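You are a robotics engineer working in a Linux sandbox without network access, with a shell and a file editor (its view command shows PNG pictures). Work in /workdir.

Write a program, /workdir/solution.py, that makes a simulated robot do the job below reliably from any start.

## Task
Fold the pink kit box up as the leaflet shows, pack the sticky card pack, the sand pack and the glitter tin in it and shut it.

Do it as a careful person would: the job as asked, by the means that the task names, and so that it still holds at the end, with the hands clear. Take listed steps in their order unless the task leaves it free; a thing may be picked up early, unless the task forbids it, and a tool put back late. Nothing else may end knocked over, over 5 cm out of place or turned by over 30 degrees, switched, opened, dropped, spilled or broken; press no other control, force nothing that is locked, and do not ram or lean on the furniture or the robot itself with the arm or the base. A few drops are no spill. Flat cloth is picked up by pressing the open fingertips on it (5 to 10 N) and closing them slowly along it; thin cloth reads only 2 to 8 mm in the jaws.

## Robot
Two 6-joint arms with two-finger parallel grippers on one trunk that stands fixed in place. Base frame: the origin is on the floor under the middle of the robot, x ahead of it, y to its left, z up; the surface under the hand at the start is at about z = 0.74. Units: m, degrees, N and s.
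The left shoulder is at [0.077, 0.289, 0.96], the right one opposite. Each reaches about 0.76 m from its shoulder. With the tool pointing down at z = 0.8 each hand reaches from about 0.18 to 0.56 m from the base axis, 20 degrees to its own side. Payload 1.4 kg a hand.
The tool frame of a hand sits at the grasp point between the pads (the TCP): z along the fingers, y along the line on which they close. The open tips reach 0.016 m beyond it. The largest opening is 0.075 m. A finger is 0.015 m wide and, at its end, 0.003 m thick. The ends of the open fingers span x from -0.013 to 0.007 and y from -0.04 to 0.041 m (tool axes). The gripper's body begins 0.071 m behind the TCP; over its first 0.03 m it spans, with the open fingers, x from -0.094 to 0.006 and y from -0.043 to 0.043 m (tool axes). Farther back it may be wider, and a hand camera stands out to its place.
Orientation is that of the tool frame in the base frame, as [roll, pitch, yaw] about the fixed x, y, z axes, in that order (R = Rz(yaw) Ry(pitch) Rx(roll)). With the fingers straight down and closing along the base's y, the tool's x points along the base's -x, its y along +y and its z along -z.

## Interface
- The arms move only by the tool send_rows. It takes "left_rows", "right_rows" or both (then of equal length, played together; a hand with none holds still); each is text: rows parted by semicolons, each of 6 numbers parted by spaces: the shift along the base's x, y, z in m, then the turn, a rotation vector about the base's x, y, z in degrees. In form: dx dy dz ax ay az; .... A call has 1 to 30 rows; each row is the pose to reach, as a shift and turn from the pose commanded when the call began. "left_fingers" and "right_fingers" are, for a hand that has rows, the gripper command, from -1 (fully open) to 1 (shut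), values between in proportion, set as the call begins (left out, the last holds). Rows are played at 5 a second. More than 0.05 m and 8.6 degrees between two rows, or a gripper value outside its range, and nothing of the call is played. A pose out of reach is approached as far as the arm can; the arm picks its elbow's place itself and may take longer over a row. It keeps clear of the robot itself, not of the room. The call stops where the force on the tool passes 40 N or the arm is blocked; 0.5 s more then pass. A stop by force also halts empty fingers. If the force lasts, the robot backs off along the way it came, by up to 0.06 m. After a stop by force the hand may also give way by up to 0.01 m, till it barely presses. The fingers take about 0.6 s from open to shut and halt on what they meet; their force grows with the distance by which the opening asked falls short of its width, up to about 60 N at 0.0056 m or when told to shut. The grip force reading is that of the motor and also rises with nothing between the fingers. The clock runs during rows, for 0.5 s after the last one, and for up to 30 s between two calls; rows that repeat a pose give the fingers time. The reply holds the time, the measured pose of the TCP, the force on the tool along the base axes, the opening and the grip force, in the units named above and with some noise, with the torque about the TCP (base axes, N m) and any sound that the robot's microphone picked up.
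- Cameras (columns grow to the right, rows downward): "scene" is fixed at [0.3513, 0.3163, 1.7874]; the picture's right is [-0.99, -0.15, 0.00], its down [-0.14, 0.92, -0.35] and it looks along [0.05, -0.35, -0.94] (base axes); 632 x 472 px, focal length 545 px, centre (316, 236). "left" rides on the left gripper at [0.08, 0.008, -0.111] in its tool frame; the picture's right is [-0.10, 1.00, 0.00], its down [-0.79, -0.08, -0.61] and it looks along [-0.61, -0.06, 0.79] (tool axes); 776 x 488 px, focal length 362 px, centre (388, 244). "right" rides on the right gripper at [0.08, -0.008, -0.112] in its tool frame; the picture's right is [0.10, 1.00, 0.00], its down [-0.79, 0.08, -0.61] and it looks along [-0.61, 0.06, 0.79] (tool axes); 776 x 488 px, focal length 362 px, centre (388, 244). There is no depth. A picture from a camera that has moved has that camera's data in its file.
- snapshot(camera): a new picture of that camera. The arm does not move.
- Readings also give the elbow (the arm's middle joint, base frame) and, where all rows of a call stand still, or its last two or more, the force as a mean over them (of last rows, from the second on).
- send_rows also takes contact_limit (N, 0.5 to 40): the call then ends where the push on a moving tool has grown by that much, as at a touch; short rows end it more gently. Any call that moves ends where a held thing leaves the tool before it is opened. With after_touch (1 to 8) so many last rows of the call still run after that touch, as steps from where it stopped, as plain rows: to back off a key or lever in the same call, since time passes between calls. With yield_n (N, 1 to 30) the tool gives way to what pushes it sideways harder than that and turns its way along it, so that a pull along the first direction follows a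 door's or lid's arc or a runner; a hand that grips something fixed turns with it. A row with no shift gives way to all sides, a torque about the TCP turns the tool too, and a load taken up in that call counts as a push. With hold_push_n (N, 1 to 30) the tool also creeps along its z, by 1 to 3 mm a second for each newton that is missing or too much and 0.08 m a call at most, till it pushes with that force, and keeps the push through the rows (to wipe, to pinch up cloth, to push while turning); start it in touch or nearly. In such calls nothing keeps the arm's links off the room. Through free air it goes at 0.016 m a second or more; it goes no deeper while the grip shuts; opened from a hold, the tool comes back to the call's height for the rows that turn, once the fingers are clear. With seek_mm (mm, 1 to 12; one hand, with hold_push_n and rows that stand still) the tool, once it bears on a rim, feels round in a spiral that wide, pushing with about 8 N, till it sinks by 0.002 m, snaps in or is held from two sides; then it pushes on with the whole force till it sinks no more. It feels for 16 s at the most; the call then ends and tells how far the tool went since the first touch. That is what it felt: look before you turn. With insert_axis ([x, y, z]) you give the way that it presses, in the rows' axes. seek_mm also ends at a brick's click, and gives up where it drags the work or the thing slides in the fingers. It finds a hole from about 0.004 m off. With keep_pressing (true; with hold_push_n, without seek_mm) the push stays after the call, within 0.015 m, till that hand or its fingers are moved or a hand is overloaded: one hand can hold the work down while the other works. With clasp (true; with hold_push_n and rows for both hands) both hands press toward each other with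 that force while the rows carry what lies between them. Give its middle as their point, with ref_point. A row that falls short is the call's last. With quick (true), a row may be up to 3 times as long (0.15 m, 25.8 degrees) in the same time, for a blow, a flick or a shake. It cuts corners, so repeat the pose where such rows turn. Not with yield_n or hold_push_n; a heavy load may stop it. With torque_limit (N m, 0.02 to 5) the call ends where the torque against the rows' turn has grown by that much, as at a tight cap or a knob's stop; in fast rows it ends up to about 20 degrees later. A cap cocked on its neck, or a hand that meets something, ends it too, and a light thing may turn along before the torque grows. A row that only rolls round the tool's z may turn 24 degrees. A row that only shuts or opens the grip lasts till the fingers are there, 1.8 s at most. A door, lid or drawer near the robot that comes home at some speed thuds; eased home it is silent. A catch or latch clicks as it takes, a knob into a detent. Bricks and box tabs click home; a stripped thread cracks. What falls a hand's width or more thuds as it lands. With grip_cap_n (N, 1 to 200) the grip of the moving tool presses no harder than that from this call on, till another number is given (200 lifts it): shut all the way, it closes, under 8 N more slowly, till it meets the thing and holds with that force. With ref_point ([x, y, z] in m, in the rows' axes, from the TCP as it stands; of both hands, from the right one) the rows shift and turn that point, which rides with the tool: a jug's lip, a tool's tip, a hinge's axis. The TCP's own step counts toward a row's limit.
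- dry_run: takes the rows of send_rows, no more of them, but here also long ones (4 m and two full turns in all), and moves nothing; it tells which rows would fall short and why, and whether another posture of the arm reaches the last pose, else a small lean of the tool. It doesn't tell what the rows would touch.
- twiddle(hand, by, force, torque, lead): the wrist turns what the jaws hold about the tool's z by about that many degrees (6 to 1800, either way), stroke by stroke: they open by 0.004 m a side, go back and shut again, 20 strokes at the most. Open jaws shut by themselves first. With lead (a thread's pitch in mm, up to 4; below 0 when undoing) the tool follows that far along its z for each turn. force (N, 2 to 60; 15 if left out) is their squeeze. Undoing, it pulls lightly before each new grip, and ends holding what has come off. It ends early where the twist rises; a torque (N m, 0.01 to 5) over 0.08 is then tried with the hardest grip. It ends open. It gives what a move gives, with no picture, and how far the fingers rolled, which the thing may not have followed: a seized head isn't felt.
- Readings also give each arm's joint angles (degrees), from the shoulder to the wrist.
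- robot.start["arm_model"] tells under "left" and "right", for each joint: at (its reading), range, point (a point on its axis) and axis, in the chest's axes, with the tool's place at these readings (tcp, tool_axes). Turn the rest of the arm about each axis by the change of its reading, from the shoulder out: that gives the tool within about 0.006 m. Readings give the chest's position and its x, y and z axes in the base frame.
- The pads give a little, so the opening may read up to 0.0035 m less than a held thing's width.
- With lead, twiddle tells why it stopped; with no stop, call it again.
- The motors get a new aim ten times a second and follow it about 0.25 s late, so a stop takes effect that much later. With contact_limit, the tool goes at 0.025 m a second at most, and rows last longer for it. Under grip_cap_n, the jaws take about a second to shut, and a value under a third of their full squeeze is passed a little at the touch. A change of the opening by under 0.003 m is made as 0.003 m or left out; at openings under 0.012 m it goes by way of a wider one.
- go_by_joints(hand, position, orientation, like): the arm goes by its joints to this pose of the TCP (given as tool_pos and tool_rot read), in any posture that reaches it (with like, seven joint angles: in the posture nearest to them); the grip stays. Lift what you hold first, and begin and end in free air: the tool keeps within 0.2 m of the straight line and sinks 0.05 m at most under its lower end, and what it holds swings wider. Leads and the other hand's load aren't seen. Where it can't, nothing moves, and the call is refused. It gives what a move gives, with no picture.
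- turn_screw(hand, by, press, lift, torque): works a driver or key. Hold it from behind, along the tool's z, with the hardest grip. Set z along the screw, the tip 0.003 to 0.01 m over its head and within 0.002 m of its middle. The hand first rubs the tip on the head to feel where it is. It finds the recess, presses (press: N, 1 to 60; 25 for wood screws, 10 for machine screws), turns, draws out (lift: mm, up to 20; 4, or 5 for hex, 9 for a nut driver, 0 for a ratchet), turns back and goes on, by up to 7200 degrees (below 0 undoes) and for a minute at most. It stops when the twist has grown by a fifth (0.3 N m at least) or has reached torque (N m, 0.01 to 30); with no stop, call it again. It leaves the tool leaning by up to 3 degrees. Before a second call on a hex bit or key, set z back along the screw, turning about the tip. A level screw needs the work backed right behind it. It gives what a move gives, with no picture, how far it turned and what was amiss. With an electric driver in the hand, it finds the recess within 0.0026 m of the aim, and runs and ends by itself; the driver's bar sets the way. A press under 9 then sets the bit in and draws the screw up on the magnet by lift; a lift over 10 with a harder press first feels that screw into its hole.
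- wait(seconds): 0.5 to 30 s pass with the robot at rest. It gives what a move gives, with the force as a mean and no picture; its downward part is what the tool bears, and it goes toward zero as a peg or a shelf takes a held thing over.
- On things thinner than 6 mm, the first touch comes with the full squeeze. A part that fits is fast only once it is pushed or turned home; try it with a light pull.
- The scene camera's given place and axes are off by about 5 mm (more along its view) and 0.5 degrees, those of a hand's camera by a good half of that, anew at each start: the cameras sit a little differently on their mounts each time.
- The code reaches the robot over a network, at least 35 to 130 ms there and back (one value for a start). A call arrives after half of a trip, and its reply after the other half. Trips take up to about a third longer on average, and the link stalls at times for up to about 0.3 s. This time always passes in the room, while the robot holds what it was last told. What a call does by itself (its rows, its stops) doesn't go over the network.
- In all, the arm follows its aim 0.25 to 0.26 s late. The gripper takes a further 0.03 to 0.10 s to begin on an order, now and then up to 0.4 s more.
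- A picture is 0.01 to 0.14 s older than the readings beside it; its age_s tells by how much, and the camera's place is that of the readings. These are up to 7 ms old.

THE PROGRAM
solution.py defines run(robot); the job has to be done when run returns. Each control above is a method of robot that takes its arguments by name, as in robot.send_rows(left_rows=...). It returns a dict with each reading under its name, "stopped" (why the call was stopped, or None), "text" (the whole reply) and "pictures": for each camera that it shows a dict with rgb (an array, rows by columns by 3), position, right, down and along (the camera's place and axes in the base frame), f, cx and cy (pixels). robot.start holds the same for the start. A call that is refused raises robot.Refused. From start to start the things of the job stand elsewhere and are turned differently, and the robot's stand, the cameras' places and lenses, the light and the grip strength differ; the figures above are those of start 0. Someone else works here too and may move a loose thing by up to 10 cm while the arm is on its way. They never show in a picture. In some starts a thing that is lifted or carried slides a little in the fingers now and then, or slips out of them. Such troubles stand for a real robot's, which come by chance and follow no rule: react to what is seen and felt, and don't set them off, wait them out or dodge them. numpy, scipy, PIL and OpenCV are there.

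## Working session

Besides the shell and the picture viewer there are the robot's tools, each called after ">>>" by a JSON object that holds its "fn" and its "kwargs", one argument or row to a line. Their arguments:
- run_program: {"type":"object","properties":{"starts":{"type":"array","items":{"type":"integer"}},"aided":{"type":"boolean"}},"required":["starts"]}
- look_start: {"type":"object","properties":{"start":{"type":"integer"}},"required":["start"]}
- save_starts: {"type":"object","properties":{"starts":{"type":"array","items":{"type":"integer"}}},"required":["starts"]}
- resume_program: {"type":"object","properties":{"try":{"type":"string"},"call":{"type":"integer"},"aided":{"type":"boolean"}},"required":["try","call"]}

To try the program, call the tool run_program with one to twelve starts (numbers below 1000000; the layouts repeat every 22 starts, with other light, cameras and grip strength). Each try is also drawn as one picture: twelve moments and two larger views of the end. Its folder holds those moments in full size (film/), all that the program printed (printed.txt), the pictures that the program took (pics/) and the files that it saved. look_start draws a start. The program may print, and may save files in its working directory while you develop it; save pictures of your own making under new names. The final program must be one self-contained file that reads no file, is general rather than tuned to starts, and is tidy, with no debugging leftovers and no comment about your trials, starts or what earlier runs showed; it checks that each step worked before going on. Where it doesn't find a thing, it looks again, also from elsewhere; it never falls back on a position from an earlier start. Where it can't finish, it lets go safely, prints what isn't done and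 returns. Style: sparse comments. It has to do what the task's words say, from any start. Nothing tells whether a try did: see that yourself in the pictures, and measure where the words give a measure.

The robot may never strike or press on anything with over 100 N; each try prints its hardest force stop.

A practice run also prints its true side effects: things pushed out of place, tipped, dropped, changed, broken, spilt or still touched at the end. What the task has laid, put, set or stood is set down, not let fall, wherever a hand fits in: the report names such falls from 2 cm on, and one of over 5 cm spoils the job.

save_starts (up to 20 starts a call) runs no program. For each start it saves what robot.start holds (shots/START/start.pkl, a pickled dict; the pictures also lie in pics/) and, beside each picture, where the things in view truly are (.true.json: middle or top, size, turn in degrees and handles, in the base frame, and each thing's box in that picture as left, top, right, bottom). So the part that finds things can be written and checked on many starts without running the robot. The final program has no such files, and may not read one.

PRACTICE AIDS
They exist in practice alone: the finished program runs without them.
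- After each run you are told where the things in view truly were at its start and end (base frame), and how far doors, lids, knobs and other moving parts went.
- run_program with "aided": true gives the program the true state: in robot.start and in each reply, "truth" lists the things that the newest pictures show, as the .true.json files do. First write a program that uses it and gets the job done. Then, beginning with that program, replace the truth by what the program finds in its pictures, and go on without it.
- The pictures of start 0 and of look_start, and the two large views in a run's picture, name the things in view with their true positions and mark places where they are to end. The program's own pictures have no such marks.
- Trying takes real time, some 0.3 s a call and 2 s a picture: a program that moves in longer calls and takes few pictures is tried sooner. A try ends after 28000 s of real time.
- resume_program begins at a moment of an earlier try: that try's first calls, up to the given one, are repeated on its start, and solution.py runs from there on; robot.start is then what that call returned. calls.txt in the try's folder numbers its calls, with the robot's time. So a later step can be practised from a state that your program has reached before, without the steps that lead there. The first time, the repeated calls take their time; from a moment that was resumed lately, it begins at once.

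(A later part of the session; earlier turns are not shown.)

```bash
cd /workdir; sed -n 1,290p src/g_fold.py
```

```text
# How the front wall may stand after a try: locked, sprung back from that, or only raised.
FRONT_WALLS = [dict(zip(('front wall', 'wall top', 'inner wall'), angles))
               for angles in ((89, 80, 99), (52, 52, 60), (52, 50, 44), (52, 40, 10), (58, 4, 4))]
LOCKED = {**FRONT_WALLS[0], **{name + panel: 89 for name in NAME.values() for panel in ('side', 'front ear')}}
SPINS = (0, -25, 25, -45, 45, -65, 65)
LEANS = [(0, 0), *product((18, 36), (0, -45, 45, -90, 90))]


def best(options):
    return max(options, key=lambda option: option[0], default=(-np.inf, None))


def ranked(options):
    return sorted(options, key=lambda option: -option[0])


def offset(place, goal):
    """How far a place is from another; up to 1 it is there."""
    return max(np.hypot(place[0] - goal[0], place[1] - goal[1]) / .018, abs(wrap(place[2] - goal[2])) / 5)


@cache
def strain(grip, place, act, angle=84):
    """What an act of a grip costs with the box at a place; more the nearer the arm is to its limits."""
    box = Box.lying(*place, {name + 'side': angle if angle > 30 else 45 for name in NAME.values()})
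    poses = {'take': lambda: grip.approach(box) + [grip.pose(box)] + grip.scoop(box) * (angle <= 30),
             'carry': lambda: [grip.pose(box).lifted(10)],
             'release': lambda: [grip.pose(box).back(55)],
             'fold': lambda: [grip.pose(box, 153), grip.pose(box, 120)]}[act]()
    ease = grip.arm.ease(poses, 30 if act in ('take', 'release') else 5, least=0) - (2 if act == 'fold' else 0)
    return np.inf if ease <= 0 else max(0, 10 - ease) ** 2 / 10 + 3 * max(0, 4 - ease) ** 2


class Carrier(Bench):
    """Takes the box by a wall and turns it to where the hands can work on it."""

    def angle(self, crease):
        return self.box.angles[crease]

    def corners(self):
        return self.box.local(np.vstack(self.box.outlines())) / 1000

    def open_sides(self):
        return tuple(s for s in NAME if self.angle(NAME[s] + 'side') < 68)

    def grips(self):
        if self.angle('inner wall') > 60:
            return [Grip(arm, 0, camera, lean) for arm, camera, lean in product(self.arms, (1, -1), (8, 24))]
        return [Grip(arm, s, camera, lean) for arm, s, camera, lean in product(self.arms, NAME, (1, -1), (0, 10, 27, 39))
                if lean < 30 or s not in self.open_sides()]

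    @staticmethod
    def dragging(arm, points, rolls=(0,)):
        """The easiest axes for a fingertip that goes along these points, and their ease."""
        path = [points[0] + UP * .06, *points, points[-1] + UP * .06]
        leans = [(tilt + abs(roll) / 9, leaning(arm.hand, points[len(points) // 2], tilt, azimuth, roll))
                 for (tilt, azimuth), roll in product([*LEANS, (50, 0), (18, 180), (36, 180)], rolls)]
        return best((min(arm.ease([Aim(at, axes) for at in path], 0, least=0), 12) - tilt / 12, axes) for tilt, axes in leans)

    def drag_plan(self, gain, spins):
        """The way that the box slides, and the fingertips that press on it: each with its arm, its spot and its axes."""
        middle, yaw, found = self.box.at(BLANK_MIDDLE), self.box.yaw(), (-np.inf, None)
        spots = sorted([(0, -30, 1.2), (0, 170, 1.2)], key=lambda spot: -self.box.at(spot)[1])
        for spin, x, y in product(spins, (.4, .43, .46), (-.08, -.02, .03)):
            shift = np.array([x, y, middle[2]]) - middle
            boxes = [Box(middle + shift * t - rot_z(yaw + spin * t) @ BLANK_MIDDLE / 1000, rot_z(yaw + spin * t), self.box.angles)
                     for t in np.linspace(0, 1, 11)]
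            cost, worth = abs(spin) / 30 + 10 * norm(shift), cache(lambda: gain(boxes[7]))
            for team in [list(zip(self.arms, spots))] if spin else [[(arm, (0, 0, 1.2))] for arm in self.arms] * bool(norm(shift) > .04):
                eases, leans = zip(*[self.dragging(arm, [box.at(spot) for box in boxes[::2]]) for arm, spot in team])
                ease, fingers = min(eases), [(*member, axes) for member, axes in zip(team, leans)]
                if ease > 0 and spin:
                    ease = min(ease, *(500 * between(*[arm.shapes(Aim(box.at(spot), axes), 0) for arm, spot, axes in fingers]) - 12
                                       for box in boxes[::2]))
                if ease > max(0, found[0] + cost):
                    found = best([found, (min(ease, worth()) - cost, (boxes, fingers))])
        if found[1] is None:
            raise Failed('the hands can\'t slide the box')
        return found[1]

    def drag(self, gain, spins):
        """Slides the box under one fingertip, or turns it under two, to where the gain is greatest."""
        boxes, fingers = self.drag_plan(gain, spins)
        paths = {}
        for arm, spot, axes in fingers:
            self.reach(arm, lambda: Aim(self.box.at(spot), axes).lifted(60), 0)
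            start = self.land(arm, Aim(self.box.at(spot), axes))
            arm.move(start.pressing(9))
            shifts = np.array([box.at(spot) - boxes[0].at(spot) for box in boxes])
            pulls = 5.4 * unit(np.gradient(shifts, axis=0)) - 9 * UP
            paths[arm] = [start.moved(shift, pull) for shift, pull in zip(shifts, pulls)] + [start.moved(shifts[-1])]
        self.link.together(paths, zip(*paths.values()), .012)
        self.box = boxes[7]
        self.link.together(paths, [[arm.aim.lifted(60) for arm in paths]])

    def neighbours(self, goal):
        """Places for the box, each with those that it can go on to; from outside the zone it first goes straight in."""
        corners, start = self.corners(), self.box.lie()
        grid = product(np.arange(.34, .54, .03), np.arange(-.13, .13, .04), range(-180, 180, 15))
        places = {tuple(np.round(zoned(Box.lying(*place), corners).lie(), 2)) for place in grid}
        way = np.array(zoned(self.box, corners).lie()) - start
        entry = [tuple(start + way * t) for t in np.linspace(0, 1, int(norm(way[:2]) / .04 + 1.8))]
        places = np.array([*places, goal, entry[-1]])
        steps = np.hypot(cdist(places[:, :2], places[:, :2]) / .04, wrap(places[:, None, 2] - places[:, 2]) / 15)
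        near = {tuple(place): [(tuple(places[k]), row[k]) for k in np.nonzero(row < 1.5)[0]] for place, row in zip(places, steps)}
        return {**near, **{place: [(then, 1)] for place, then in zip(entry, entry[1:])}}

    def taking(self, grip, place, flat):
        return strain(grip, place, 'take', int(np.ceil(self.angle(NAME[grip.s] + 'side'))) if grip.s in flat else 84)

    def strokes(self, goal, held, last):
        """The states by which the box gets to the goal with its sides folded: place, grip and open sides."""
        near, grips, order = self.neighbours(goal), self.grips() + [last] * bool(last), count()
        queue, seen = [(0, 0, 0, [(self.box.lie(), held, self.open_sides())])], set()
        while queue:
            _, _, cost, path = heappop(queue)
            place, grip, flat = state = path[-1]
            if state in seen:
                continue
            seen.add(state)
            if not flat and grip == last and (place == goal or len(path) < 3 and offset(place, goal) < .4):
                return path
            if grip is None:
                moves = [((place, each, flat), 30 + 25 * self.missed[each] * (len(path) == 1)
                          + self.taking(each, place, flat)) for each in grips]
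            else:
                moves = [((other, grip, flat), step * (1 + strain(grip, other, 'carry') / 3)) for other, step in near[place] if step]
                moves.append(((place, None, flat), strain(grip, place, 'release')))
                if grip.s in flat:
                    moves.append(((place, grip, tuple(s for s in flat if s != grip.s)), strain(grip, place, 'fold')))
            for state, step in moves:
                if step < np.inf and state not in seen:
                    ahead = abs(wrap(state[0][2] - goal[2])) / 15 + 30 * sum(s != (state[1] or [0, 0])[1] for s in state[2])
                    heappush(queue, (cost + step + ahead, next(order), cost + step, path + [state]))
        return None

    def carry(self, grip, places):
        arm, route = grip.arm, [Box.lying(*place, self.box.angles) for place in places]
        if len(route) > 1:
            lift = 6 if self.angle('back wall') > 20 else 14
            self.box = route[len(route) // 2]
            arm.move(arm.aim.lifted(lift), *[grip.pose(box).lifted(lift) for box in route], step=.025, holding=True)
            self.box = route[-1]
            arm.settle()
            arm.move(grip.pose(self.box))

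    def scoop(self, grip):
        """Bends up a side that lies too low for a deep grip."""
        arm = grip.arm
        self.reach(arm, lambda: grip.scoop(self.box)[0], 26)
        _, before, under = grip.scoop(self.box)
        arm.move(before)
        arm.settle()
        arm.move(under, step=.015)
        arm.move(grip.pose(self.box, 36), grip=0, step=.005)
        self.pinch(arm)
        self.expect({NAME[grip.s] + 'side': 46})
        arm.move(*[grip.pose(self.box, angle).lifted(9) for angle in (50, 75, 100, 75)], grip.pose(self.box, 48).lifted(3), step=.01)
        self.release(arm, 30, 40)

    def take(self, grip, press=0):
        arm = grip.arm
        if grip.s and self.angle(NAME[grip.s] + 'side') <= 30:
            self.scoop(grip)
        self.reach(arm, lambda: grip.approach(self.box)[0], 30)
        _, before, around = grip.approach(self.box)
        arm.move(before)
        arm.move(around, step=.015)
        arm.settle()
        self.pinch(arm, *((1, 5) if grip.s else (5, 12)))
        arm.move(grip.pose(self.box).pressing(press), step=.01)

    def overfold(self, grip):
        grip.arm.move(*[grip.pose(self.box, angle).pressing(3) for angle in np.linspace(88, 151, 8)])
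        self.link.wait(3)
        grip.arm.move(*[grip.pose(self.box, angle) for angle in np.linspace(151, 88, 5)])
        self.expect({NAME[grip.s] + 'side': 84, **{NAME[grip.s] + end + 'ear': -9 for end in END.values()}})

    def stroke(self, goal, last=None):
        """Does what one grip can do towards the goal; tells whether it still holds the box, as the last grip does."""
        path = self.strokes(goal, None, last)
        if path is None:
            return self.drag(lambda box: -min(50, *(self.taking(grip, box.lie(), self.open_sides()) for grip in self.grips())),
                             SPINS if self.angle('back wall') < 16 else (0,))
        grip = path[1][1]
        self.missed[grip] += 1
        self.take(grip)
        self.missed.clear()
        path = self.strokes(goal, grip, last) or path[1:]
        held = list(takewhile(lambda state: state[1], path))
        for k, (_, states) in enumerate(groupby(held, lambda state: state[2])):
            if k:
                self.overfold(grip)
            self.carry(grip, [state[0] for state in states])
        if len(held) < len(path):
            self.release(grip.arm)
        return len(held) == len(path)

    def bring(self, goal, last=None, slack=1):
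        for _ in range(6):
            if not last and offset(self.box.lie(), goal) <= slack or self.stroke(goal, last):
                return
            self.inspect()
        raise Failed('the box doesn\'t get to its place')

    def hold_at(self, goal, lean, along=0):
        """The left hand takes the front wall and holds the box down at this place."""
        self.bring(goal, Grip(self.left, 0, 1, lean, along))
        self.left.move(self.left.aim.pressing(6))


class Folder(Carrier):
    """The folds, in the leaflet's order. Card springs back, so each is bent well past its angle."""

    def lever_plan(self, box):
        """The easiest way for one hand to lift a side's edge while the other holds the opposite side down."""
        options, found = [], (0, None)
        for s in NAME:
            x, _, z = np.vstack(levered(box, s, 36).outlines()).T
            if np.any((x < STAND + .005) & (z > TABLE + .025)):
                continue
            for arm, camera, lean in product(self.arms, (1, -1), (0, 12, -12, 25)):
                poses = lever_poses(box, s, camera, lean)
                cost = abs(lean) / 6 + 100 * max(0, .3 - poses[0].p[0]) + self.random.uniform(0, .5)
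                options.append((min(arm.ease(poses, 75, least=0), 14) - cost, Grip(arm, s, camera, lean), poses))
        for ease, grip, poses in ranked(options)[:5]:
            if ease <= found[0]:
                break
            holder, shapes = self.other(grip.arm), [grip.arm.shapes(pose, 75) for pose in poses[:4]]
            for y, (tilt, azimuth), roll in product((0, -30, 30), LEANS, (0, -60, 60)):
                at = box.at((-93 * grip.s, y, 1.2))
                aim = Aim(at, leaning(holder.hand, at, tilt, azimuth, roll), -18 * UP)
                value = min(holder.ease([aim, aim.lifted(50)], 0, least=0), ease) - abs(y) / 10
                if value > found[0]:
                    holding = holder.shapes(aim, 0)
                    above = holding[0][:, 2] > TABLE + .03
                    value = min(value, *(500 * between(holding, each) - 8 for each in shapes), *(
                        800 * np.min((levered(box, grip.s, angle).distance(holding[0]) - RADII)[above]) - 2 for angle in (24, 36)))
                    found = best([found, (value, (grip, box.local(at), box.R.T @ aim.R))])
        return found

    def lever(self, grip, hold_at, hold_axes):
        """Lifts a side's edge with a fingertip, bends the opposite crease by it, and grips the raised side."""
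        arm, holder, s = grip.arm, self.other(grip.arm), grip.s

        def edge(point, tilt=8, force=ZERO):
            return on_edge(self.box, s, grip.camera, grip.lean, point, tilt, force)
        self.reach(holder, lambda: self.box.aim(hold_at, hold_axes).lifted(50), 0)
        held = self.land(holder, self.box.aim(hold_at, hold_axes)).pressing(18)
        holder.move(held)
        self.reach(arm, lambda: edge((131 * s, 0, 60)), 75)
        landed = low = self.land(arm, edge((131 * s, 0, -1.2)))
        inwards = -s * self.box.R[:, 0]
        # As the joints turn back, their friction may lift the tip off the table.
        for way in (.002, .004):
            arm.move(low.moved(inwards * way, -3 * UP))
            low = low.lifted(min(0, landed.p[2] - arm.where()[2]) * 1000)
        arm.move(*[low.moved(inwards * .01, inwards * push - 3 * UP) for push in (2, 4, 6, 8, 8)], step=.003)
        touch = np.array([self.box.local(arm.where())[0], 0, self.box.local(landed.p)[2]])
        arm.take_aim(edge(touch, force=-8 * s * X - 2.5 * UP))

        def lifting(angle, push=8):
            along, across = np.array([s * cos(angle), 0, sin(angle)]), np.array([-s * sin(angle), 0, cos(angle)])
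            aim = edge(touch + (along - s * X) * 197.5, np.interp(angle, [12, 26], [8, 4]), across * min(1, angle / 20) - along * push)
            return aim, held.moved(force=held.force - .4 * aim.force * [1, 1, 0])
        self.link.together((arm, holder), [lifting(0)])
        self.link.together((arm, holder), map(lifting, np.r_[.6, 1.2, 2, 3.2, 4.6, np.linspace(7, 26, 9)]))
        self.link.wait(2)
        slid = norm(arm.where() - arm.aim.p) > .01
        self.link.together((arm, holder), [lifting(12), lifting(10, 0), (edge(touch + (20 * s, 0, 35)), held)], step=.015)
        if slid:
            raise Failed('the fingertip slid off the blank\'s edge')
        under = [edge(swung(s, angle, radius), 40, UP * angle / 8)
                 for angle, radius in ((8, 222), (1.3, 213), (1.5, 190), (10, 178), (20, 178), (31, 178))]
        arm.move(*under[:2], step=.02)
        arm.settle()
        arm.move(*under[2:], step=.015)
        flat, opposite = self.box, NAME[-s] + 'side'
        arm.move(grip.pose(flat.tipped(opposite, 34), 12).pressing(-4), step=.012, grip=0)
        self.link.wait(1.5)
        self.pinch(arm)
        self.box = flat.tipped(opposite, 34)
        holder.move(held.moved(), held.back(60))
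        self.rest(holder)
        self.box = flat
        self.expect({opposite: 15, NAME[s] + 'side': 38})
        arm.move(*[grip.pose(flat.tipped(opposite, 34 * (1 - t)), 12 + 76 * t).lifted(4) for t in np.linspace(.2, 1, 5)],
                 grip.pose(flat, 48).lifted(4), step=.02)
```

```bash
cd /workdir; sed -n 291,560p src/g_fold.py; cat dev.py
```

```text
        self.release(arm, 30, 40)

    def fold_sides(self):
        lower, higher = sorted(self.angle(name + 'side') for name in NAME.values())
        if lower > 6 or higher > 30:
            return self.stroke(MIDDLE)
        ease, plan = self.lever_plan(self.box)
        if ease < 2:
            return self.drag(lambda box: self.lever_plan(box)[0] or -8 * abs(cos(box.yaw())), SPINS)
        self.lever(*plan)

    def open_ears(self):
        return [(s, end) for end, s in product((1, -1), NAME) if self.angle(NAME[s] + END[end] + 'ear') < 72]

    def fold_ears(self):
        self.fold_ear(*self.open_ears()[0])

    def fold_ear(self, s, end):
        arm = self.right if end > 0 else self.left
        self.bring(MIDDLE)
        self.take(Grip(self.other(arm), s, -end, 35, -44 if end > 0 else 36), 8)

        def pushing(angle, off=5):
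            return on_ear(self.box.bent({NAME[s] + 'side': 88}), s, end, angle, off)
        self.reach(arm, lambda: pushing(-11, 14).lifted(45), 0)
        arm.move(pushing(-11, 14), *map(pushing, np.linspace(-11, 159 + 2 * end, 18)))
        self.expect({NAME[s] + END[end] + 'ear': 90})
        self.link.wait(2.5)
        arm.move(*map(pushing, (135, 115, 95, 75)), pushing(75).lifted(50))
        self.release(self.other(arm))

    def front_locked(self):
        return self.angle('front wall') > 80 and self.angle('wall top') + self.angle('inner wall') > 150

    def lift_under(self, holder, arm, axes, outside, inside, lift):
        """The holder lifts the box, the other hand's shut fingers go under its end, and the box is set down on them."""
        held = holder.aim
        self.reach(arm, lambda: self.box.aim((0, outside, 70), axes), 0)
        holder.move(held.lifted(lift), step=.02, holding=True)
        arm.move(self.box.aim((0, outside, 8), axes))
        arm.settle()
        arm.move(self.box.aim((0, inside, 8), axes))
        holder.move(held.moved(), held, step=.01)

    def raise_front(self):
        """Stands the front wall up, with the left hand behind it; gives how far the inner wall is rolled over."""
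        arm, holder = self.left, self.right
        raised, rolled = self.angle('front wall'), self.angle('wall top') + self.angle('inner wall')
        if raised > 25 and rolled > 35:
            self.reach(arm, lambda: backing_front(self.box, 35).back(45), 62)
            arm.move(backing_front(self.box, 35), backing_front(self.box, 0).moved(force=self.box.R[:, 1] * 5), step=.012)
            self.expect({'front wall': 86})
            return 105 if rolled > 85 else 75
        if raised < 25:
            self.lift_under(holder, arm, from_front(57), -195, -150, 40)
        else:
            self.reach(arm, lambda: behind_front(self.box, raised - 15).back(40), 0)
        arm.move(*[behind_front(self.box, angle) for angle in range(15, 91, 15) if angle > raised - 25], step=.02)
        self.expect({'front wall': 86, 'wall top': 6, 'inner wall': 6})
        self.look(arm, holder, moved=3)
        if self.angle('front wall') < 55:
            self.blocking = list(NAME) if self.angle('front wall') < 25 else []
            raise Failed('the front wall doesn\'t rise')
        return 0

    def fold_front(self):
        if self.blocking:
            return self.fold_ear(self.blocking.pop(), -1)
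        self.bring(MIDDLE)
        self.take(Grip(self.right, 1, 1, 30, 30), 8)
        self.roll_in(self.raise_front())

    def roll_in(self, start):
        arm = self.left
        self.expect(*FRONT_WALLS)
        for angle in range(start, 166, 15):
            aim, gap = rolling(self.box, angle)
            arm.move(aim, grip=gap, step=.006)
        for _ in range(3):
            self.squeeze()
            if self.seat_tabs():
                break
        self.release(arm, 30, 50)
        self.release(self.right)
        self.note_lock()

    def squeeze(self):
        """Shuts the double wall; a pull helps its tabs over the base."""
        arm, closed = self.left, rolling(self.box, 180)[0]
        closed = closed.lifted(min(0, arm.where()[2] - closed.p[2]) * 1000)
        for pull, cap in ((4, 30), (10, 50), (16, 50)):
            with suppress(Failed):
                arm.move(closed.pressing(-pull), grip=0, grip_cap_n=cap)
                arm.grip(0)
            if arm.gap() < 10:
                break

    def seat_tabs(self):
        """Presses on the pinched wall while the grip eases, which drags the tabs into their slots; tells if they caught."""
        arm, pinched = self.left, self.left.aim

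        def here():
            return pinched.lifted((arm.where()[2] - pinched.p[2]) * 1000)
        for cap in (30, 24, 20, 17, 14, 12):
            if not self.tabs_home():
                with suppress(Failed):
                    arm.move(here().pressing(23), grip=0, grip_cap_n=cap)
                    arm.grip(0)
        arm.move(here(), grip=0, grip_cap_n=4)
        arm.grip(0)
        return arm.gap() < 11

    def note_lock(self):
        if self.tabs_home():
            self.fast = set(LOCKED)
            self.box = self.box.bent(LOCKED)
            self.otherwise.clear()

    def press_tabs(self):
        """Presses on the wall's top; failing that, pinches the wall, which brings the tabs over their slots again."""
        if not self.front_locked():
            return self.fold_front()
        arm = self.left
        self.expect(*FRONT_WALLS)

        def on_top():
            return self.box.aim((0, -65.5, 47), frame(-UP, X))
        self.bring(MIDDLE, slack=3)
        self.reach(arm, lambda: on_top().lifted(35), 0)
        landed = self.land(arm, on_top())
        for push in (12, 19, 25, 30):
            if not self.tabs_home():
                arm.move(*[landed.pressing(push)] * 3)
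        arm.move(landed, landed.lifted(40))
        if not self.tabs_home():
            self.hold_at(MIDDLE, 8)
            self.seat_tabs()
            self.release(arm, 30, 50)
        self.note_lock()

    def tabs_home(self):
        return self.link.sounds.count('click') >= 2

    def raise_back(self):
        arm = self.right
        self.hold_at(MIDDLE, 8)
        self.lift_under(self.left, arm, from_behind(55, 25), 300, 255, 35)
        arm.move(*[behind_lid(self.box, *angles, 143, 1.6) for angles in (
            (12, 8), (30, 13), (45, 14), (60, 15), (75, 16), (90, 18), (70, 10))],
                 behind_lid(self.box, 45, 2, 143, 0), behind_lid(self.box, 28, 0, 143, 0), step=.025)
        self.expect({'back wall': 36, 'lid': 2})
        arm.move(arm.aim.back(50))
        self.release(self.left, 30, 50)

    def bend(self, pose, start, peak, rest):
        """The right hand takes a panel of the lid, bends it over and lets it come back."""
        arm = self.right
        self.reach(arm, lambda: pose(start).back(50), 32 if start < 45 else 18)
        arm.move(pose(start).back(35))
        arm.move(pose(start), step=.02)
        arm.settle()
        self.pinch(arm)
        arm.move(*map(pose, np.linspace(start, peak, 12)[1:]))
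        self.link.wait(2.5)
        arm.move(*map(pose, np.linspace(peak, rest, 5)))
        self.release(arm, 24, 45)

    def open_wings(self):
        return [s for s in NAME if self.angle(NAME[s] + 'lid wing') < 73]

    def fold_wings(self):
        if self.angle('back wall') < 16:
            return self.raise_back()
        s = self.open_wings()[0]
        wing = NAME[s] + 'lid wing'
        self.hold_at(WING_PLACE[s], 16)
        self.bend(lambda angle: on_wing(self.box, s, angle), max(20, self.angle(wing)), 156, 88)
        self.expect({wing: 87})
        self.release(self.left, 30, 50)

    def fold_flap(self):
        if self.angle('back wall') < 16:
            return self.raise_back()
        self.hold_at(MIDDLE, 8, -25)
        self.bend(lambda angle: on_flap(self.box, np.interp(angle, [0, 90], [self.angle('back wall'), 20]), angle),
                  self.angle('lid flap'), 122, 70)
        self.expect({'lid flap': 69, 'back wall': 28})
        self.release(self.left, 30, 50)

    def shut(self):
        if self.angle('back wall') < 13:
            return self.raise_back()
        arm, backer = self.left, self.right
        self.bring(MIDDLE)
        self.reach(arm, lambda: on_rim(self.box, 40), 10)
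        arm.move(self.land(arm, on_rim(self.box)).moved(force=self.box.R @ [0, 5, -20]))
        held = arm.aim

        def under_lid():
            return behind_lid(self.box, max(self.angle('back wall') - 14, 8), 0, 112, 0)
        self.reach(backer, lambda: under_lid().back(50), 0)
        box = self.box
        backer.move(under_lid(), *[behind_lid(box, *angles, 112) for angles in ((35, 6), (50, 10), (62, 12))], step=.025)
        backer.move(*[spanning(box, *angles, 4) for angles in ((60, 8), (75, 12), (90, 16), (90, 32), (90, 45))], step=.012, grip=66)
        backer.move(backing(box, force=[0, -2, -4]), step=.008)
        self.expect({'back wall': 90, 'lid': 45})
        arm.move(held.moved(), on_rim(box, 10), on_rim(box, 14, -105), step=.015)
        above = tucking(box, 90, 135, 22, -9)
        arm.move(above.moved(box.R @ [0, -.07, .02]), grip=42)
        self.look(arm, moved=5)
        box, backed = self.box, backer.aim
        above = tucking(box, 90, 135, 22, -9)
        arm.move(above.lifted(20))
        arm.move(above, tucking(box, 89, 157, 20), step=.01)
        arm.settle()
        for angle, beyond, push in ((157, 8, 2), (157, 2, 4), (157, -4, 5), (162, -5, 5), (167, -5, 5), (168, 14, 0)):
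            aim = tucking(box, 88, angle, beyond, push=push)
            self.link.together((arm, backer), [(aim if push else aim.pressing(3), backed.moved(force=box.R[:, 1] * -max(push, 1)))], .006)
        self.box = Box(box.at((0, -7, 0)), box.R, box.angles)
        self.expect({'back wall': 89, 'lid': 90, 'lid flap': 91, 'wall top': 89, 'inner wall': 90})
        arm.move(on_lid(self.box, 14, 22).pressing(3), step=.005)
        self.press_home(22)
        backer.move(backing(box, 84), backing(box, 84).back(50))
        arm.move(on_lid(self.box, 50, 22), step=.015)

    def press_home(self, finger):
        """The left hand presses the lid till it lies level with the walls."""
        arm, level = self.left, on_lid(self.box, 0, finger)
        for push in range(4, 32, 3):
            arm.move(*[level.pressing(push)] * 2, step=.005)
            if arm.where()[2] < level.p[2] - .001:
                break
        self.link.wait(2)

    def press_lid(self):
        """Presses twice, as the back wall may settle after the first time and lift the lid."""
        self.reach(self.left, lambda: on_lid(self.box, 55), 0)
        self.left.move(on_lid(self.box, 20))
        for up in (20, 50):
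            self.press_home(0)
            self.left.move(on_lid(self.box, up), step=.015)
        self.expect({'back wall': 89, 'lid': 91})
        self.pressed = True

    def lid_gap(self):
        """By how many degrees the lid stands open."""
        return 180 - self.angle('back wall') - self.angle('lid')

    def tucked(self):
        return self.angle('back wall') > 80 and self.lid_gap() < 11
import sys,pickle,time,traceback,os,importlib
sys.path.insert(0,'/workdir')
import kit
from kit import *
np.set_printoptions(precision=1,suppress=True,linewidth=250)
class S: quiet=False;tries=[];verbose=False;fails=0;most=4;n=0;truth={};shown={};job=None;off=np.zeros(3);out=None;t=0;pics=[];finds=0;stop=None;last=None
def log(*a): print(*a,file=S.out,flush=True)
def short(n): return ''.join(w[0] for w in n.split())
def I(v): return '['+' '.join('%d'%round(x) for x in v)+']'
def caller():
    return '>'.join('%s:%d'%(f.name,f.lineno) if k==0 else f.name for k,f in enumerate([f for f in traceback.extract_stack()[::-1] if f.filename.endswith('kit.py') and f.name not in('play','move','follow','together','heard','attempt','work','run','wait')][:2]))
def changes():
    s=''
    for n,t in S.truth.items():
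        if 'now' in t: v=np.array([t['now']]);tol=2
        elif n=='pink kit box' or n in ITEMS: v=np.r_[np.array(t['centre'])*1000,t['yaw'],t['tilt']];tol=2.5
        else: continue
        if n not in S.shown or abs(wrap(v-S.shown[n])).max()>=tol:
            if n in S.shown or len(v)>1 or abs(v[0])>2: s+=' %s=%s'%(short(n) if n!='pink kit box' else 'BOX','%d'%round(v[0]) if len(v)==1 else I(v))
            S.shown[n]=v
    return s
class Tap:
    def __init__(s,r): s.r=r;s.Refused=r.Refused;s.start=r.start
    def __getattr__(s,name):
        def call(**kw):
            r=getattr(s.r,name)(**kw);S.n+=1
            if r.get('truth'):
                S.fresh={t['name'].replace('pink kit box ',''):t for t in r['truth']};S.truth.update(S.fresh)
            if name=='snapshot': S.pic=r['pictures'][kw['camera']];return r
            S.t=r['time'];S.last=(name,[h for h in SIDE if h+'_rows' in kw],r);return r
        return call
def heard(self,reply,f=Link.heard):
    f(self,reply);name,hands,r=S.last;j=S.job;who=caller();ch=changes();s=''
    for a in j.arms:
        if a.hand in hands and j.box:
            s+=' %s e%s F%s g%.1f'%(a.hand[0].upper(),I(j.box.R.T@(a.where()-a.aim.p)*1000),I(j.box.R.T@a.force()),a.gap())
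            if norm(a.where()-a.aim.p)>.012: s+=' q%s miss%s'%(I(a.joints()),a.joints()-a.wanted)
    if hands and (d:=apart(j.left.body(),j.right.body()))<.004: s+=' APART %.0f'%(d*1000)
    x=(' STOP '+r['stopped'].replace('; the commanded pose is now the measured one','').replace('stopped in ','')[:80] if r.get('stopped') else '')+(' HEARD %s'%r['heard'] if r.get('heard') else '')+''.join(' SHORT '+l for l in r['text'].split('\n') if 'short by' in l)
    big=any(a.hand in hands and j.box and (norm(a.where()-a.aim.p)>.008 and not who.startswith('go:') or norm(a.force()-a.aim.force)>17) for a in j.arms)
    if x and S.quiet: log("#%d"%S.n,who+x)
    if S.quiet: return
    if ch or x or big or S.verbose and not who.startswith(('go:','settle')): log('#%d'%S.n,who+s+ch+x)
Link.heard=heard
def view(self,arm=None,f=Sight.view):
    v=f(self,arm);v.n=S.n;v.robot=np.vstack([a.body() for a in self.arms]);v.meta={k:x for k,x in S.pic.items() if k!='rgb'};return v
Sight.view=view
def pack_view(v): return dict(n=v.n,cam=v.arm.hand if v.arm else 'scene',given=v.given,robot=v.robot,balance=v.balance,meta=v.meta,q=v.q)
def err(box):
    t=S.truth.get('pink kit box')
    if not t: return ''
    return 'err%s %.0f'%(I(box.R.T@(box.centre-t['centre']-S.off)*[1000,1000,0])[:-3]+']',wrap(box.yaw()-t['yaw']))+''.join(' %s%+.0f'%(short(n),box.angles[n]-t['now']) for n,t in S.fresh.items() if n in box.angles and 'now' in t and abs(box.angles[n]-t['now'])>4)
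def find(self,guess,views,otherwise,fast,moved,f=Sight.find):
    t0=time.time();pv=[pack_view(v) for v in views];box=f(guess,views,otherwise,fast,moved);changed=set().union(*otherwise)
    pickle.dump(dict(guess=guess,views=pv,otherwise=list(otherwise),fast=set(fast),moved=moved,truth=dict(S.truth),fresh=list(getattr(S,'fresh',[])),off=S.off,box=box),open('find_%d.pkl'%S.n,'wb'))
    if box is None: log('#%d LOOK FAILED'%S.n,caller());return box
    log('#%d look'%S.n,''.join(p['cam'][0] for p in pv),'%.2f'%share(box,views),'moved%s %.1f'%(I(guess.local(box.centre)[:2]),wrap(box.yaw()-guess.yaw())),err(box),*['%s=%.0f'%(short(n),box.angles[n]) for n in changed if not S.truth],'%.1fs'%(time.time()-t0) if time.time()-t0>2 else '',changes());return box
Sight.find=find
def learn(self,v,f=Sight.learn):
    pv=pack_view(v);g=self.camera(v.arm,v.q,self.state);b=self.blank(self.state);ok=f(self,v)
    pickle.dump(dict(guess=b,views=[pv],truth=dict(S.truth)),open('learn_%d.pkl'%S.n,'wb'))
    log('#%d learn'%S.n,pv['cam'],ok,'%.2f'%share(b,[v]),(v.position-g[0])*1000,turn_of(v.axes@g[1].T),changes());return ok
Sight.learn=learn
def spot(self,name,v,centre,reach,f=Job.spot):
    ok=f(self,name,v,centre,reach);t=S.truth.get(name)
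    pickle.dump(dict(name=name,views=[pack_view(v)],centre=centre,reach=reach,box=self.box,truth=dict(S.truth),off=S.off),open('spot_%d.pkl'%S.n,'wb'))
    log('#%d spot'%S.n,short(name),v.arm and v.arm.hand,*([I(np.array(self.items[name])*[1000,1000,1,1000])]+(['err',I((np.array(self.items[name][:2])-t['centre'][:2]-S.off[:2])*1000),'%.0f'%(wrap(2*(self.items[name][2]-t['yaw']))/2)] if t else []) if ok else ['NONE']),changes());return ok
Job.spot=spot
class Halt(Exception): pass
def save(j):
    j.link.wait(.5);r=j.link.robot;j.link.robot=None;j.__dict__.pop("steps",0)
    pickle.dump((j,{k:getattr(S,k) for k in('n','truth','off','shown')}),open('state_%d.pkl'%S.n,'wb'));j.link.robot=r
def attempt(self,step):
    save(self);log('=== #%d %s  t=%.0f real=%.0f'%(S.n,step.__name__,S.t,time.time()-S.t0),I([*self.box.centre[:2]*1000,self.box.yaw()]))
    if step.__name__==S.stop or S.fails>=S.most or S.tries.count(step.__name__)>=dict(fold_front=5,fold_ears=6,fold_sides=6,clear_table=6,pack=6,fold_wings=4).get(step.__name__,2): raise Halt
    S.tries.append(step.__name__)
    def logged():
        try: step()
        except Exception as e:
            log('!!! FAILED',type(e).__name__*(not isinstance(e,Failed)),e,'>'.join('%s:%d'%(f.name,f.lineno) for f in traceback.extract_tb(e.__traceback__)[1:]));S.fails+=1;raise
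    S.attempt(self,logged)
S.attempt=Job.attempt;Job.attempt=attempt
def main(robot,resume=None,stop=None,then=None):
    S.out=open('out.txt','w');S.t0=time.time();S.stop=stop;tap=Tap(robot)
    try:
        if resume:
            import glob
            j,d=pickle.load(open(glob.glob('/workdir/runs/%s*/state_%d.pkl'%resume)[0],'rb'));j.link.robot=tap;S.job=j
            for k,v in d.items(): setattr(S,k,v)
            m=re.search(r'=== #%d (\w+)'%resume[1],open(glob.glob('/workdir/runs/%s*/out.txt'%resume[0])[0]).read())
            if m: Job.steps=lambda s,f=Job.steps:f(s)[[x[1].__name__ for x in f(s)].index(m.group(1)):]
            j.link.last=robot.start;j.__dict__.setdefault('blocking',[]);j.__dict__.setdefault('pressed',False);j.__dict__.setdefault('missed',Counter());j.__dict__.setdefault('fast',set());j.link.arms=j.arms;j.link.__dict__.setdefault('far',FAR);[a.__dict__.setdefault('adrift',False) for a in j.arms]
        else:
            j=S.job=Job(tap);j.survey();t=S.truth.get('pink kit box')
            if t: S.off=(j.box.centre-t['centre'])*[1,1,0];log('gauge',S.off*1000,j.box.yaw()-t['yaw'])
            for a in j.arms: log(a.hand,a.error[:14],a.error[20:])
        log('LEFT',then(j) if then else j.work())
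    except Halt: log('halted')
    except Exception: log(traceback.format_exc())
    log('END t=%.0f real=%.0f calls=%d'%(S.t,time.time()-S.t0,S.n),' '.join('%s=%.0f'%(short(n),t['now']) for n,t in S.truth.items() if 'now' in t))
def front(tag=''):
    t=S.truth;a=S.job.left
    log('   ',tag,*['%s=%.1f'%(short(n),t[n]['now']) for n in('front wall','wall top','inner wall','left front ear','right front ear')],'grip %.0f'%S.job.link.last['left_gripper_force'])
```

```bash
cd /workdir; head -48 runs/094_start64/out.txt | cut -c1-220
```

```text
#1 go:1260>survey BOX=[417 -15 741 107 0] scp=[363 -315 748 -85 0] sp=[249 199 749 -101 0] gt=[417 258 749 -19 0]
#7 learn left True 0.90 [  3.5 -10.3   6.2] [ 2.8  2.6 -0.1] 
#11 learn left True 0.95 [16.4 11.6 -0.9] [ 0.4  1.1 -0.6] 
#15 learn left True 0.87 [ 3.1 -2.9 -0.1] [-0.1 -1.2  0.5] 
#19 learn left True 0.91 [2.5 2.6 0.8] [-0.3  0.3 -0. ] 
#23 learn left True 0.94 [-0.5 -1.   2.3] [ 0.1 -0.2  0.1] 
#27 learn left True 0.93 [-1.5  0.9 -1. ] [-0.4 -0.3  0.1] 
#30 learn left True 0.95 [0.5 0.6 1.1] [-0.4 -0.  -0.3] 
#34 learn left True 0.95 [ 0.9 -0.1 -0.3] [-0.1 -0.1 -0.1] 
#39 learn right True 0.97 [ 1.   7.3 -3. ] [-1.8  0.6  1.2] 
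#43 learn right True 0.90 [ 1.3  4.6 -0.9] [-0.1  0.3  0.1] 
#47 learn right True 0.89 [-1.   2.7 -2.1] [ 0.8 -0.2  0.2] 
#51 learn right True 0.92 [-0.2 -0.5 -1.5] [0.1 0.2 0.1] 
#55 learn right True 0.88 [-0.1  0.1 -0.2] [0.  0.1 0.1] 
#59 learn right True 0.97 [0.2 0.2 1.1] [-0.2  0.2 -0.1] 
#63 learn right True 0.91 [ 0.6 -2.5 -1.7] [ 0.3 -0.1 -0.3] 
gauge [-9.2  3.2  0. ] 0.5439316182735325
left [ 0.7  0.6 -0.4  2.9  2.6 -2.8  1.9 -3.4 -1.9 -0.2 -0.6 -2.  -1.5 -0.7] [-1.3 -3.5  1.7  0.2  0.1  0.3]
right [ 0.5  0.6 -0.1  1.5  0.8 -0.1  1.2  3.5 -3.2 -0.1 -1.1 -1.7 -1.5 -0.6] [-0.1 -0.5  4.1  0.3 -0.3  0. ]
=== #65 clear_table  t=107 real=108 [408 -12 108]
#68 spot sp None [260 212 259 740] err [21 10] 0 
#72 spot sp left [240 201 259 740] err [1 -1] 0 
#77 spot sp left [240 201 259 740] err [1 -1] 0 
#82 grip:383>transfer L e[1 1 -1] F[5 -1 17] g39.6
#83 grip:383>pinch L e[1 1 -1] F[5 -1 16] g39.6
#84 transfer:2092>park L e[1 -2 0] F[0 0 1] g39.6 sp=[387 384 779 -101 1]
#85 settle:380>transfer L e[1 2 0] F[-1 0 0] g39.6 sp=[383 382 779 -101 0]
#87 transfer:2097>park L e[-1 2 0] F[0 -1 -2] g39.6 sp=[384 382 757 -101 1]
#89 settle:380>transfer L e[0 -2 0] F[-1 0 -4] g39.6 sp=[387 383 757 -101 0]
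#90 transfer:2099>park L e[0 1 1] F[0 0 0] g39.6 sp=[384 382 749 -101 0]
#96 look slr 0.88 moved[1 0] 0.0 err[1 0] 1  
=== #97 clear_table  t=156 real=164 [408 -11 108]
#100 spot scp None NONE 
#105 spot scp left NONE 
#110 spot scp left NONE 
#115 spot scp right [356 -313 95 740] err [2 -1] 0 
#119 spot scp right [356 -313 95 740] err [2 -1] 0 
#123 spot scp right [357 -312 95 740] err [3 -1] 0 
#130 transfer:2092>park R e[-4 -1 0] F[2 -1 -4] g51.2 scp=[383 -463 778 -86 1]
#131 settle:380>transfer R e[1 3 0] F[1 -1 0] g51.2 scp=[378 -460 777 -85 1]
#133 transfer:2097>park R e[0 1 1] F[1 -1 -7] g51.2 scp=[380 -459 756 -85 1]
#134 settle:380>transfer R e[1 0 -2] F[-1 1 4] g51.2 scp=[380 -459 753 -85 0]
#136 transfer:2099>park R e[0 1 1] F[0 -1 -1] g51.2 scp=[380 -459 748 -85 0]
#142 look slr 0.86 moved[0 0] -0.2 err[0 0] 0  
=== #143 clear_table  t=227 real=241 [407 -12 107]
#146 spot gt None [431 273 0 740] err [23 12] 19 
#150 spot gt left [408 261 0 740] err [0 -1] 19 
#155 spot gt left [407 259 0 740] err [-1 -2] 19 
```

```bash
cd /workdir; grep -E "look|===|FAIL" runs/094_start64/out.txt | sed -n 4,60p | cut -c1-150
```

```text
#142 look slr 0.86 moved[0 0] -0.2 err[0 0] 0  
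=== #143 clear_table  t=227 real=241 [407 -12 107]
#172 look slr 0.89 moved[1 -1] 0.2 err[1 -1] 1  
=== #173 fold_sides  t=273 real=287 [408 -11 108]
#175 look r 0.91 moved[-3 -1] -0.6 err[-2 -2] -0  
#186 look slr 0.90 moved[-17 -21] -5.8 err[-1 -9] -0  
=== #187 fold_sides  t=294 real=313 [486 -58 102]
#189 look l 0.96 moved[0 6] 0.7 err[-1 -3] 0  
#197 look rl 0.88 moved[0 1] -0.8 err[0 -3] -0  
#225 look slr 0.92 moved[-1 -5] 0.3 err[-1 -10] -0  
=== #226 fold_sides  t=354 real=389 [485 -59 102]
#228 look l 0.90 moved[-3 8] 0.5 err[-3 -2] 0  
#240 look l 0.88 moved[-5 -5] -0.3 err[2 -3] 0  
#264 look slr 0.98 moved[0 2] 0.0 err[0 -1] 0  
=== #265 fold_sides  t=420 real=485 [438 30 90]
#267 look r 0.93 moved[0 0] 0.8 err[0 0] 1  
#287 look slr 1.00 moved[-10 -2] 0.6 err[-9 -1] 1  
=== #288 fold_ears  t=461 real=556 [425 -13 -179]
#290 look l 0.97 moved[7 1] -0.0 err[-1 0] 1  
#299 look rl 0.96 moved[-4 1] -0.0 err[-1 0] 1  
#310 look slr 0.98 moved[-9 -3] 0.6 err[-9 -1] 1  
=== #311 fold_ears  t=491 real=608 [430 -12 -179]
#313 look l 0.93 moved[8 2] -0.1 err[-2 1] 1  
#322 look rl 0.94 moved[-3 -4] 0.4 err[-2 -3] 0  
#333 look slr 0.99 moved[-8 1] 0.2 err[-10 -2] 1  
=== #334 fold_ears  t=521 real=667 [434 -12 -178]
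#336 look l 0.95 moved[9 2] -0.2 err[-1 0] 0  
#352 look slr 1.00 moved[-8 -3] 0.2 err[-9 -1] 0  
#354 look r 0.98 moved[7 1] -0.4 err[-2 -1] -0  
#363 look lr 0.93 moved[-1 1] 0.3 err[-1 0] 0  
#374 look slr 0.99 moved[-9 -1] 0.3 err[-8 -2] 0  
=== #375 fold_ears  t=571 real=741 [426 -12 -180]
#377 look r 0.97 moved[6 -1] -0.5 err[-2 -3] -0  
#385 look lr 0.94 moved[-2 4] 0.0 err[-1 2] 1  
#396 look slr 1.00 moved[-8 -3] 0.3 err[-9 -2] 1  
=== #397 fold_front  t=601 real=780 [431 -12 -180]
#399 look r 0.98 moved[7 1] -0.8 err[-2 -1] 0  
#407 look lr 0.96 moved[0 1] 0.0 err[1 1] 0  
#416 look lr 0.95 moved[2 3] -0.6 err[0 2] 1  
#457 look slr 0.98 moved[-11 -4] 0.1 err[-10 -1] 1 wt-10 iw-6  
=== #458 press_tabs  t=669 real=898 [433 -14 179]
#460 look l 0.96 moved[9 0] 0.3 err[-1 -1] 1 wt+7 iw-6  
#469 look slr 1.00 moved[-7 0] -0.1 err[-8 -1] 1  
=== #470 raise_back  t=684 real=912 [431 -14 179]
#472 look l 0.98 moved[5 2] 0.2 err[-3 0] 1  
#486 look rl 0.92 moved[-1 2] 0.2 err[-1 2] 0  
#502 look slr 0.99 moved[-10 -9] 0.8 err[-10 -3] 1 lf-4  
=== #503 fold_wings  t=731 real=983 [426 -8 -179]
#505 look l 0.95 moved[6 2] 0.0 err[-4 -1] 1 lf-4  
#519 look rl 0.92 moved[1 1] -0.3 err[0 -1] -0  
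#538 look slr 0.96 moved[-3 -10] 0.9 err[-2 -9] 1  
=== #539 fold_wings  t=781 real=1059 [486 -4 149]
#541 look l 0.92 moved[1 6] 0.1 err[-1 -3] 1  
#555 look rl 0.90 moved[2 -2] -1.2 err[-1 -2] -0  
#573 look slr 0.96 moved[-2 -3] 0.2 err[-3 -2] -0  
=== #574 fold_flap  t=828 real=1137 [491 65 171]
#576 look l 0.99 moved[2 2] -0.1 err[0 0] -0  
```

```bash
cd /workdir; ls runs/094_start64/pics | head -8; python3 - <<'X'
import cv2,glob,numpy as np
fs=sorted(glob.glob('/workdir/runs/094_start64/pics/*scene.png'))
print(fs[:5])
ims=[cv2.imread(f) for f in fs[:4]]
cv2.imwrite('/workdir/tmp/a.png',np.vstack([np.hstack(ims[:2]),np.hstack(ims[2:])]))
X
grep -c "learn scene" runs/09[0-4]*/out.txt | grep ":0"
```

```text
000_left.json
000_left.png
000_right.json
000_right.png
000_scene.json
000_scene.png
004_left.json
004_left.png
['/workdir/runs/094_start64/pics/000_scene.png', '/workdir/runs/094_start64/pics/006_scene.png', '/workdir/runs/094_start64/pics/085_scene.png', '/workdir/runs/094_start64/pics/116_scene.png', '/workdir/runs/094_start64/pics/123_scene.png']
runs/091_start51/out.txt:0
runs/092_start39/out.txt:0
runs/093_start30/out.txt:0
runs/094_start61/out.txt:0
runs/094_start64/out.txt:0
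```

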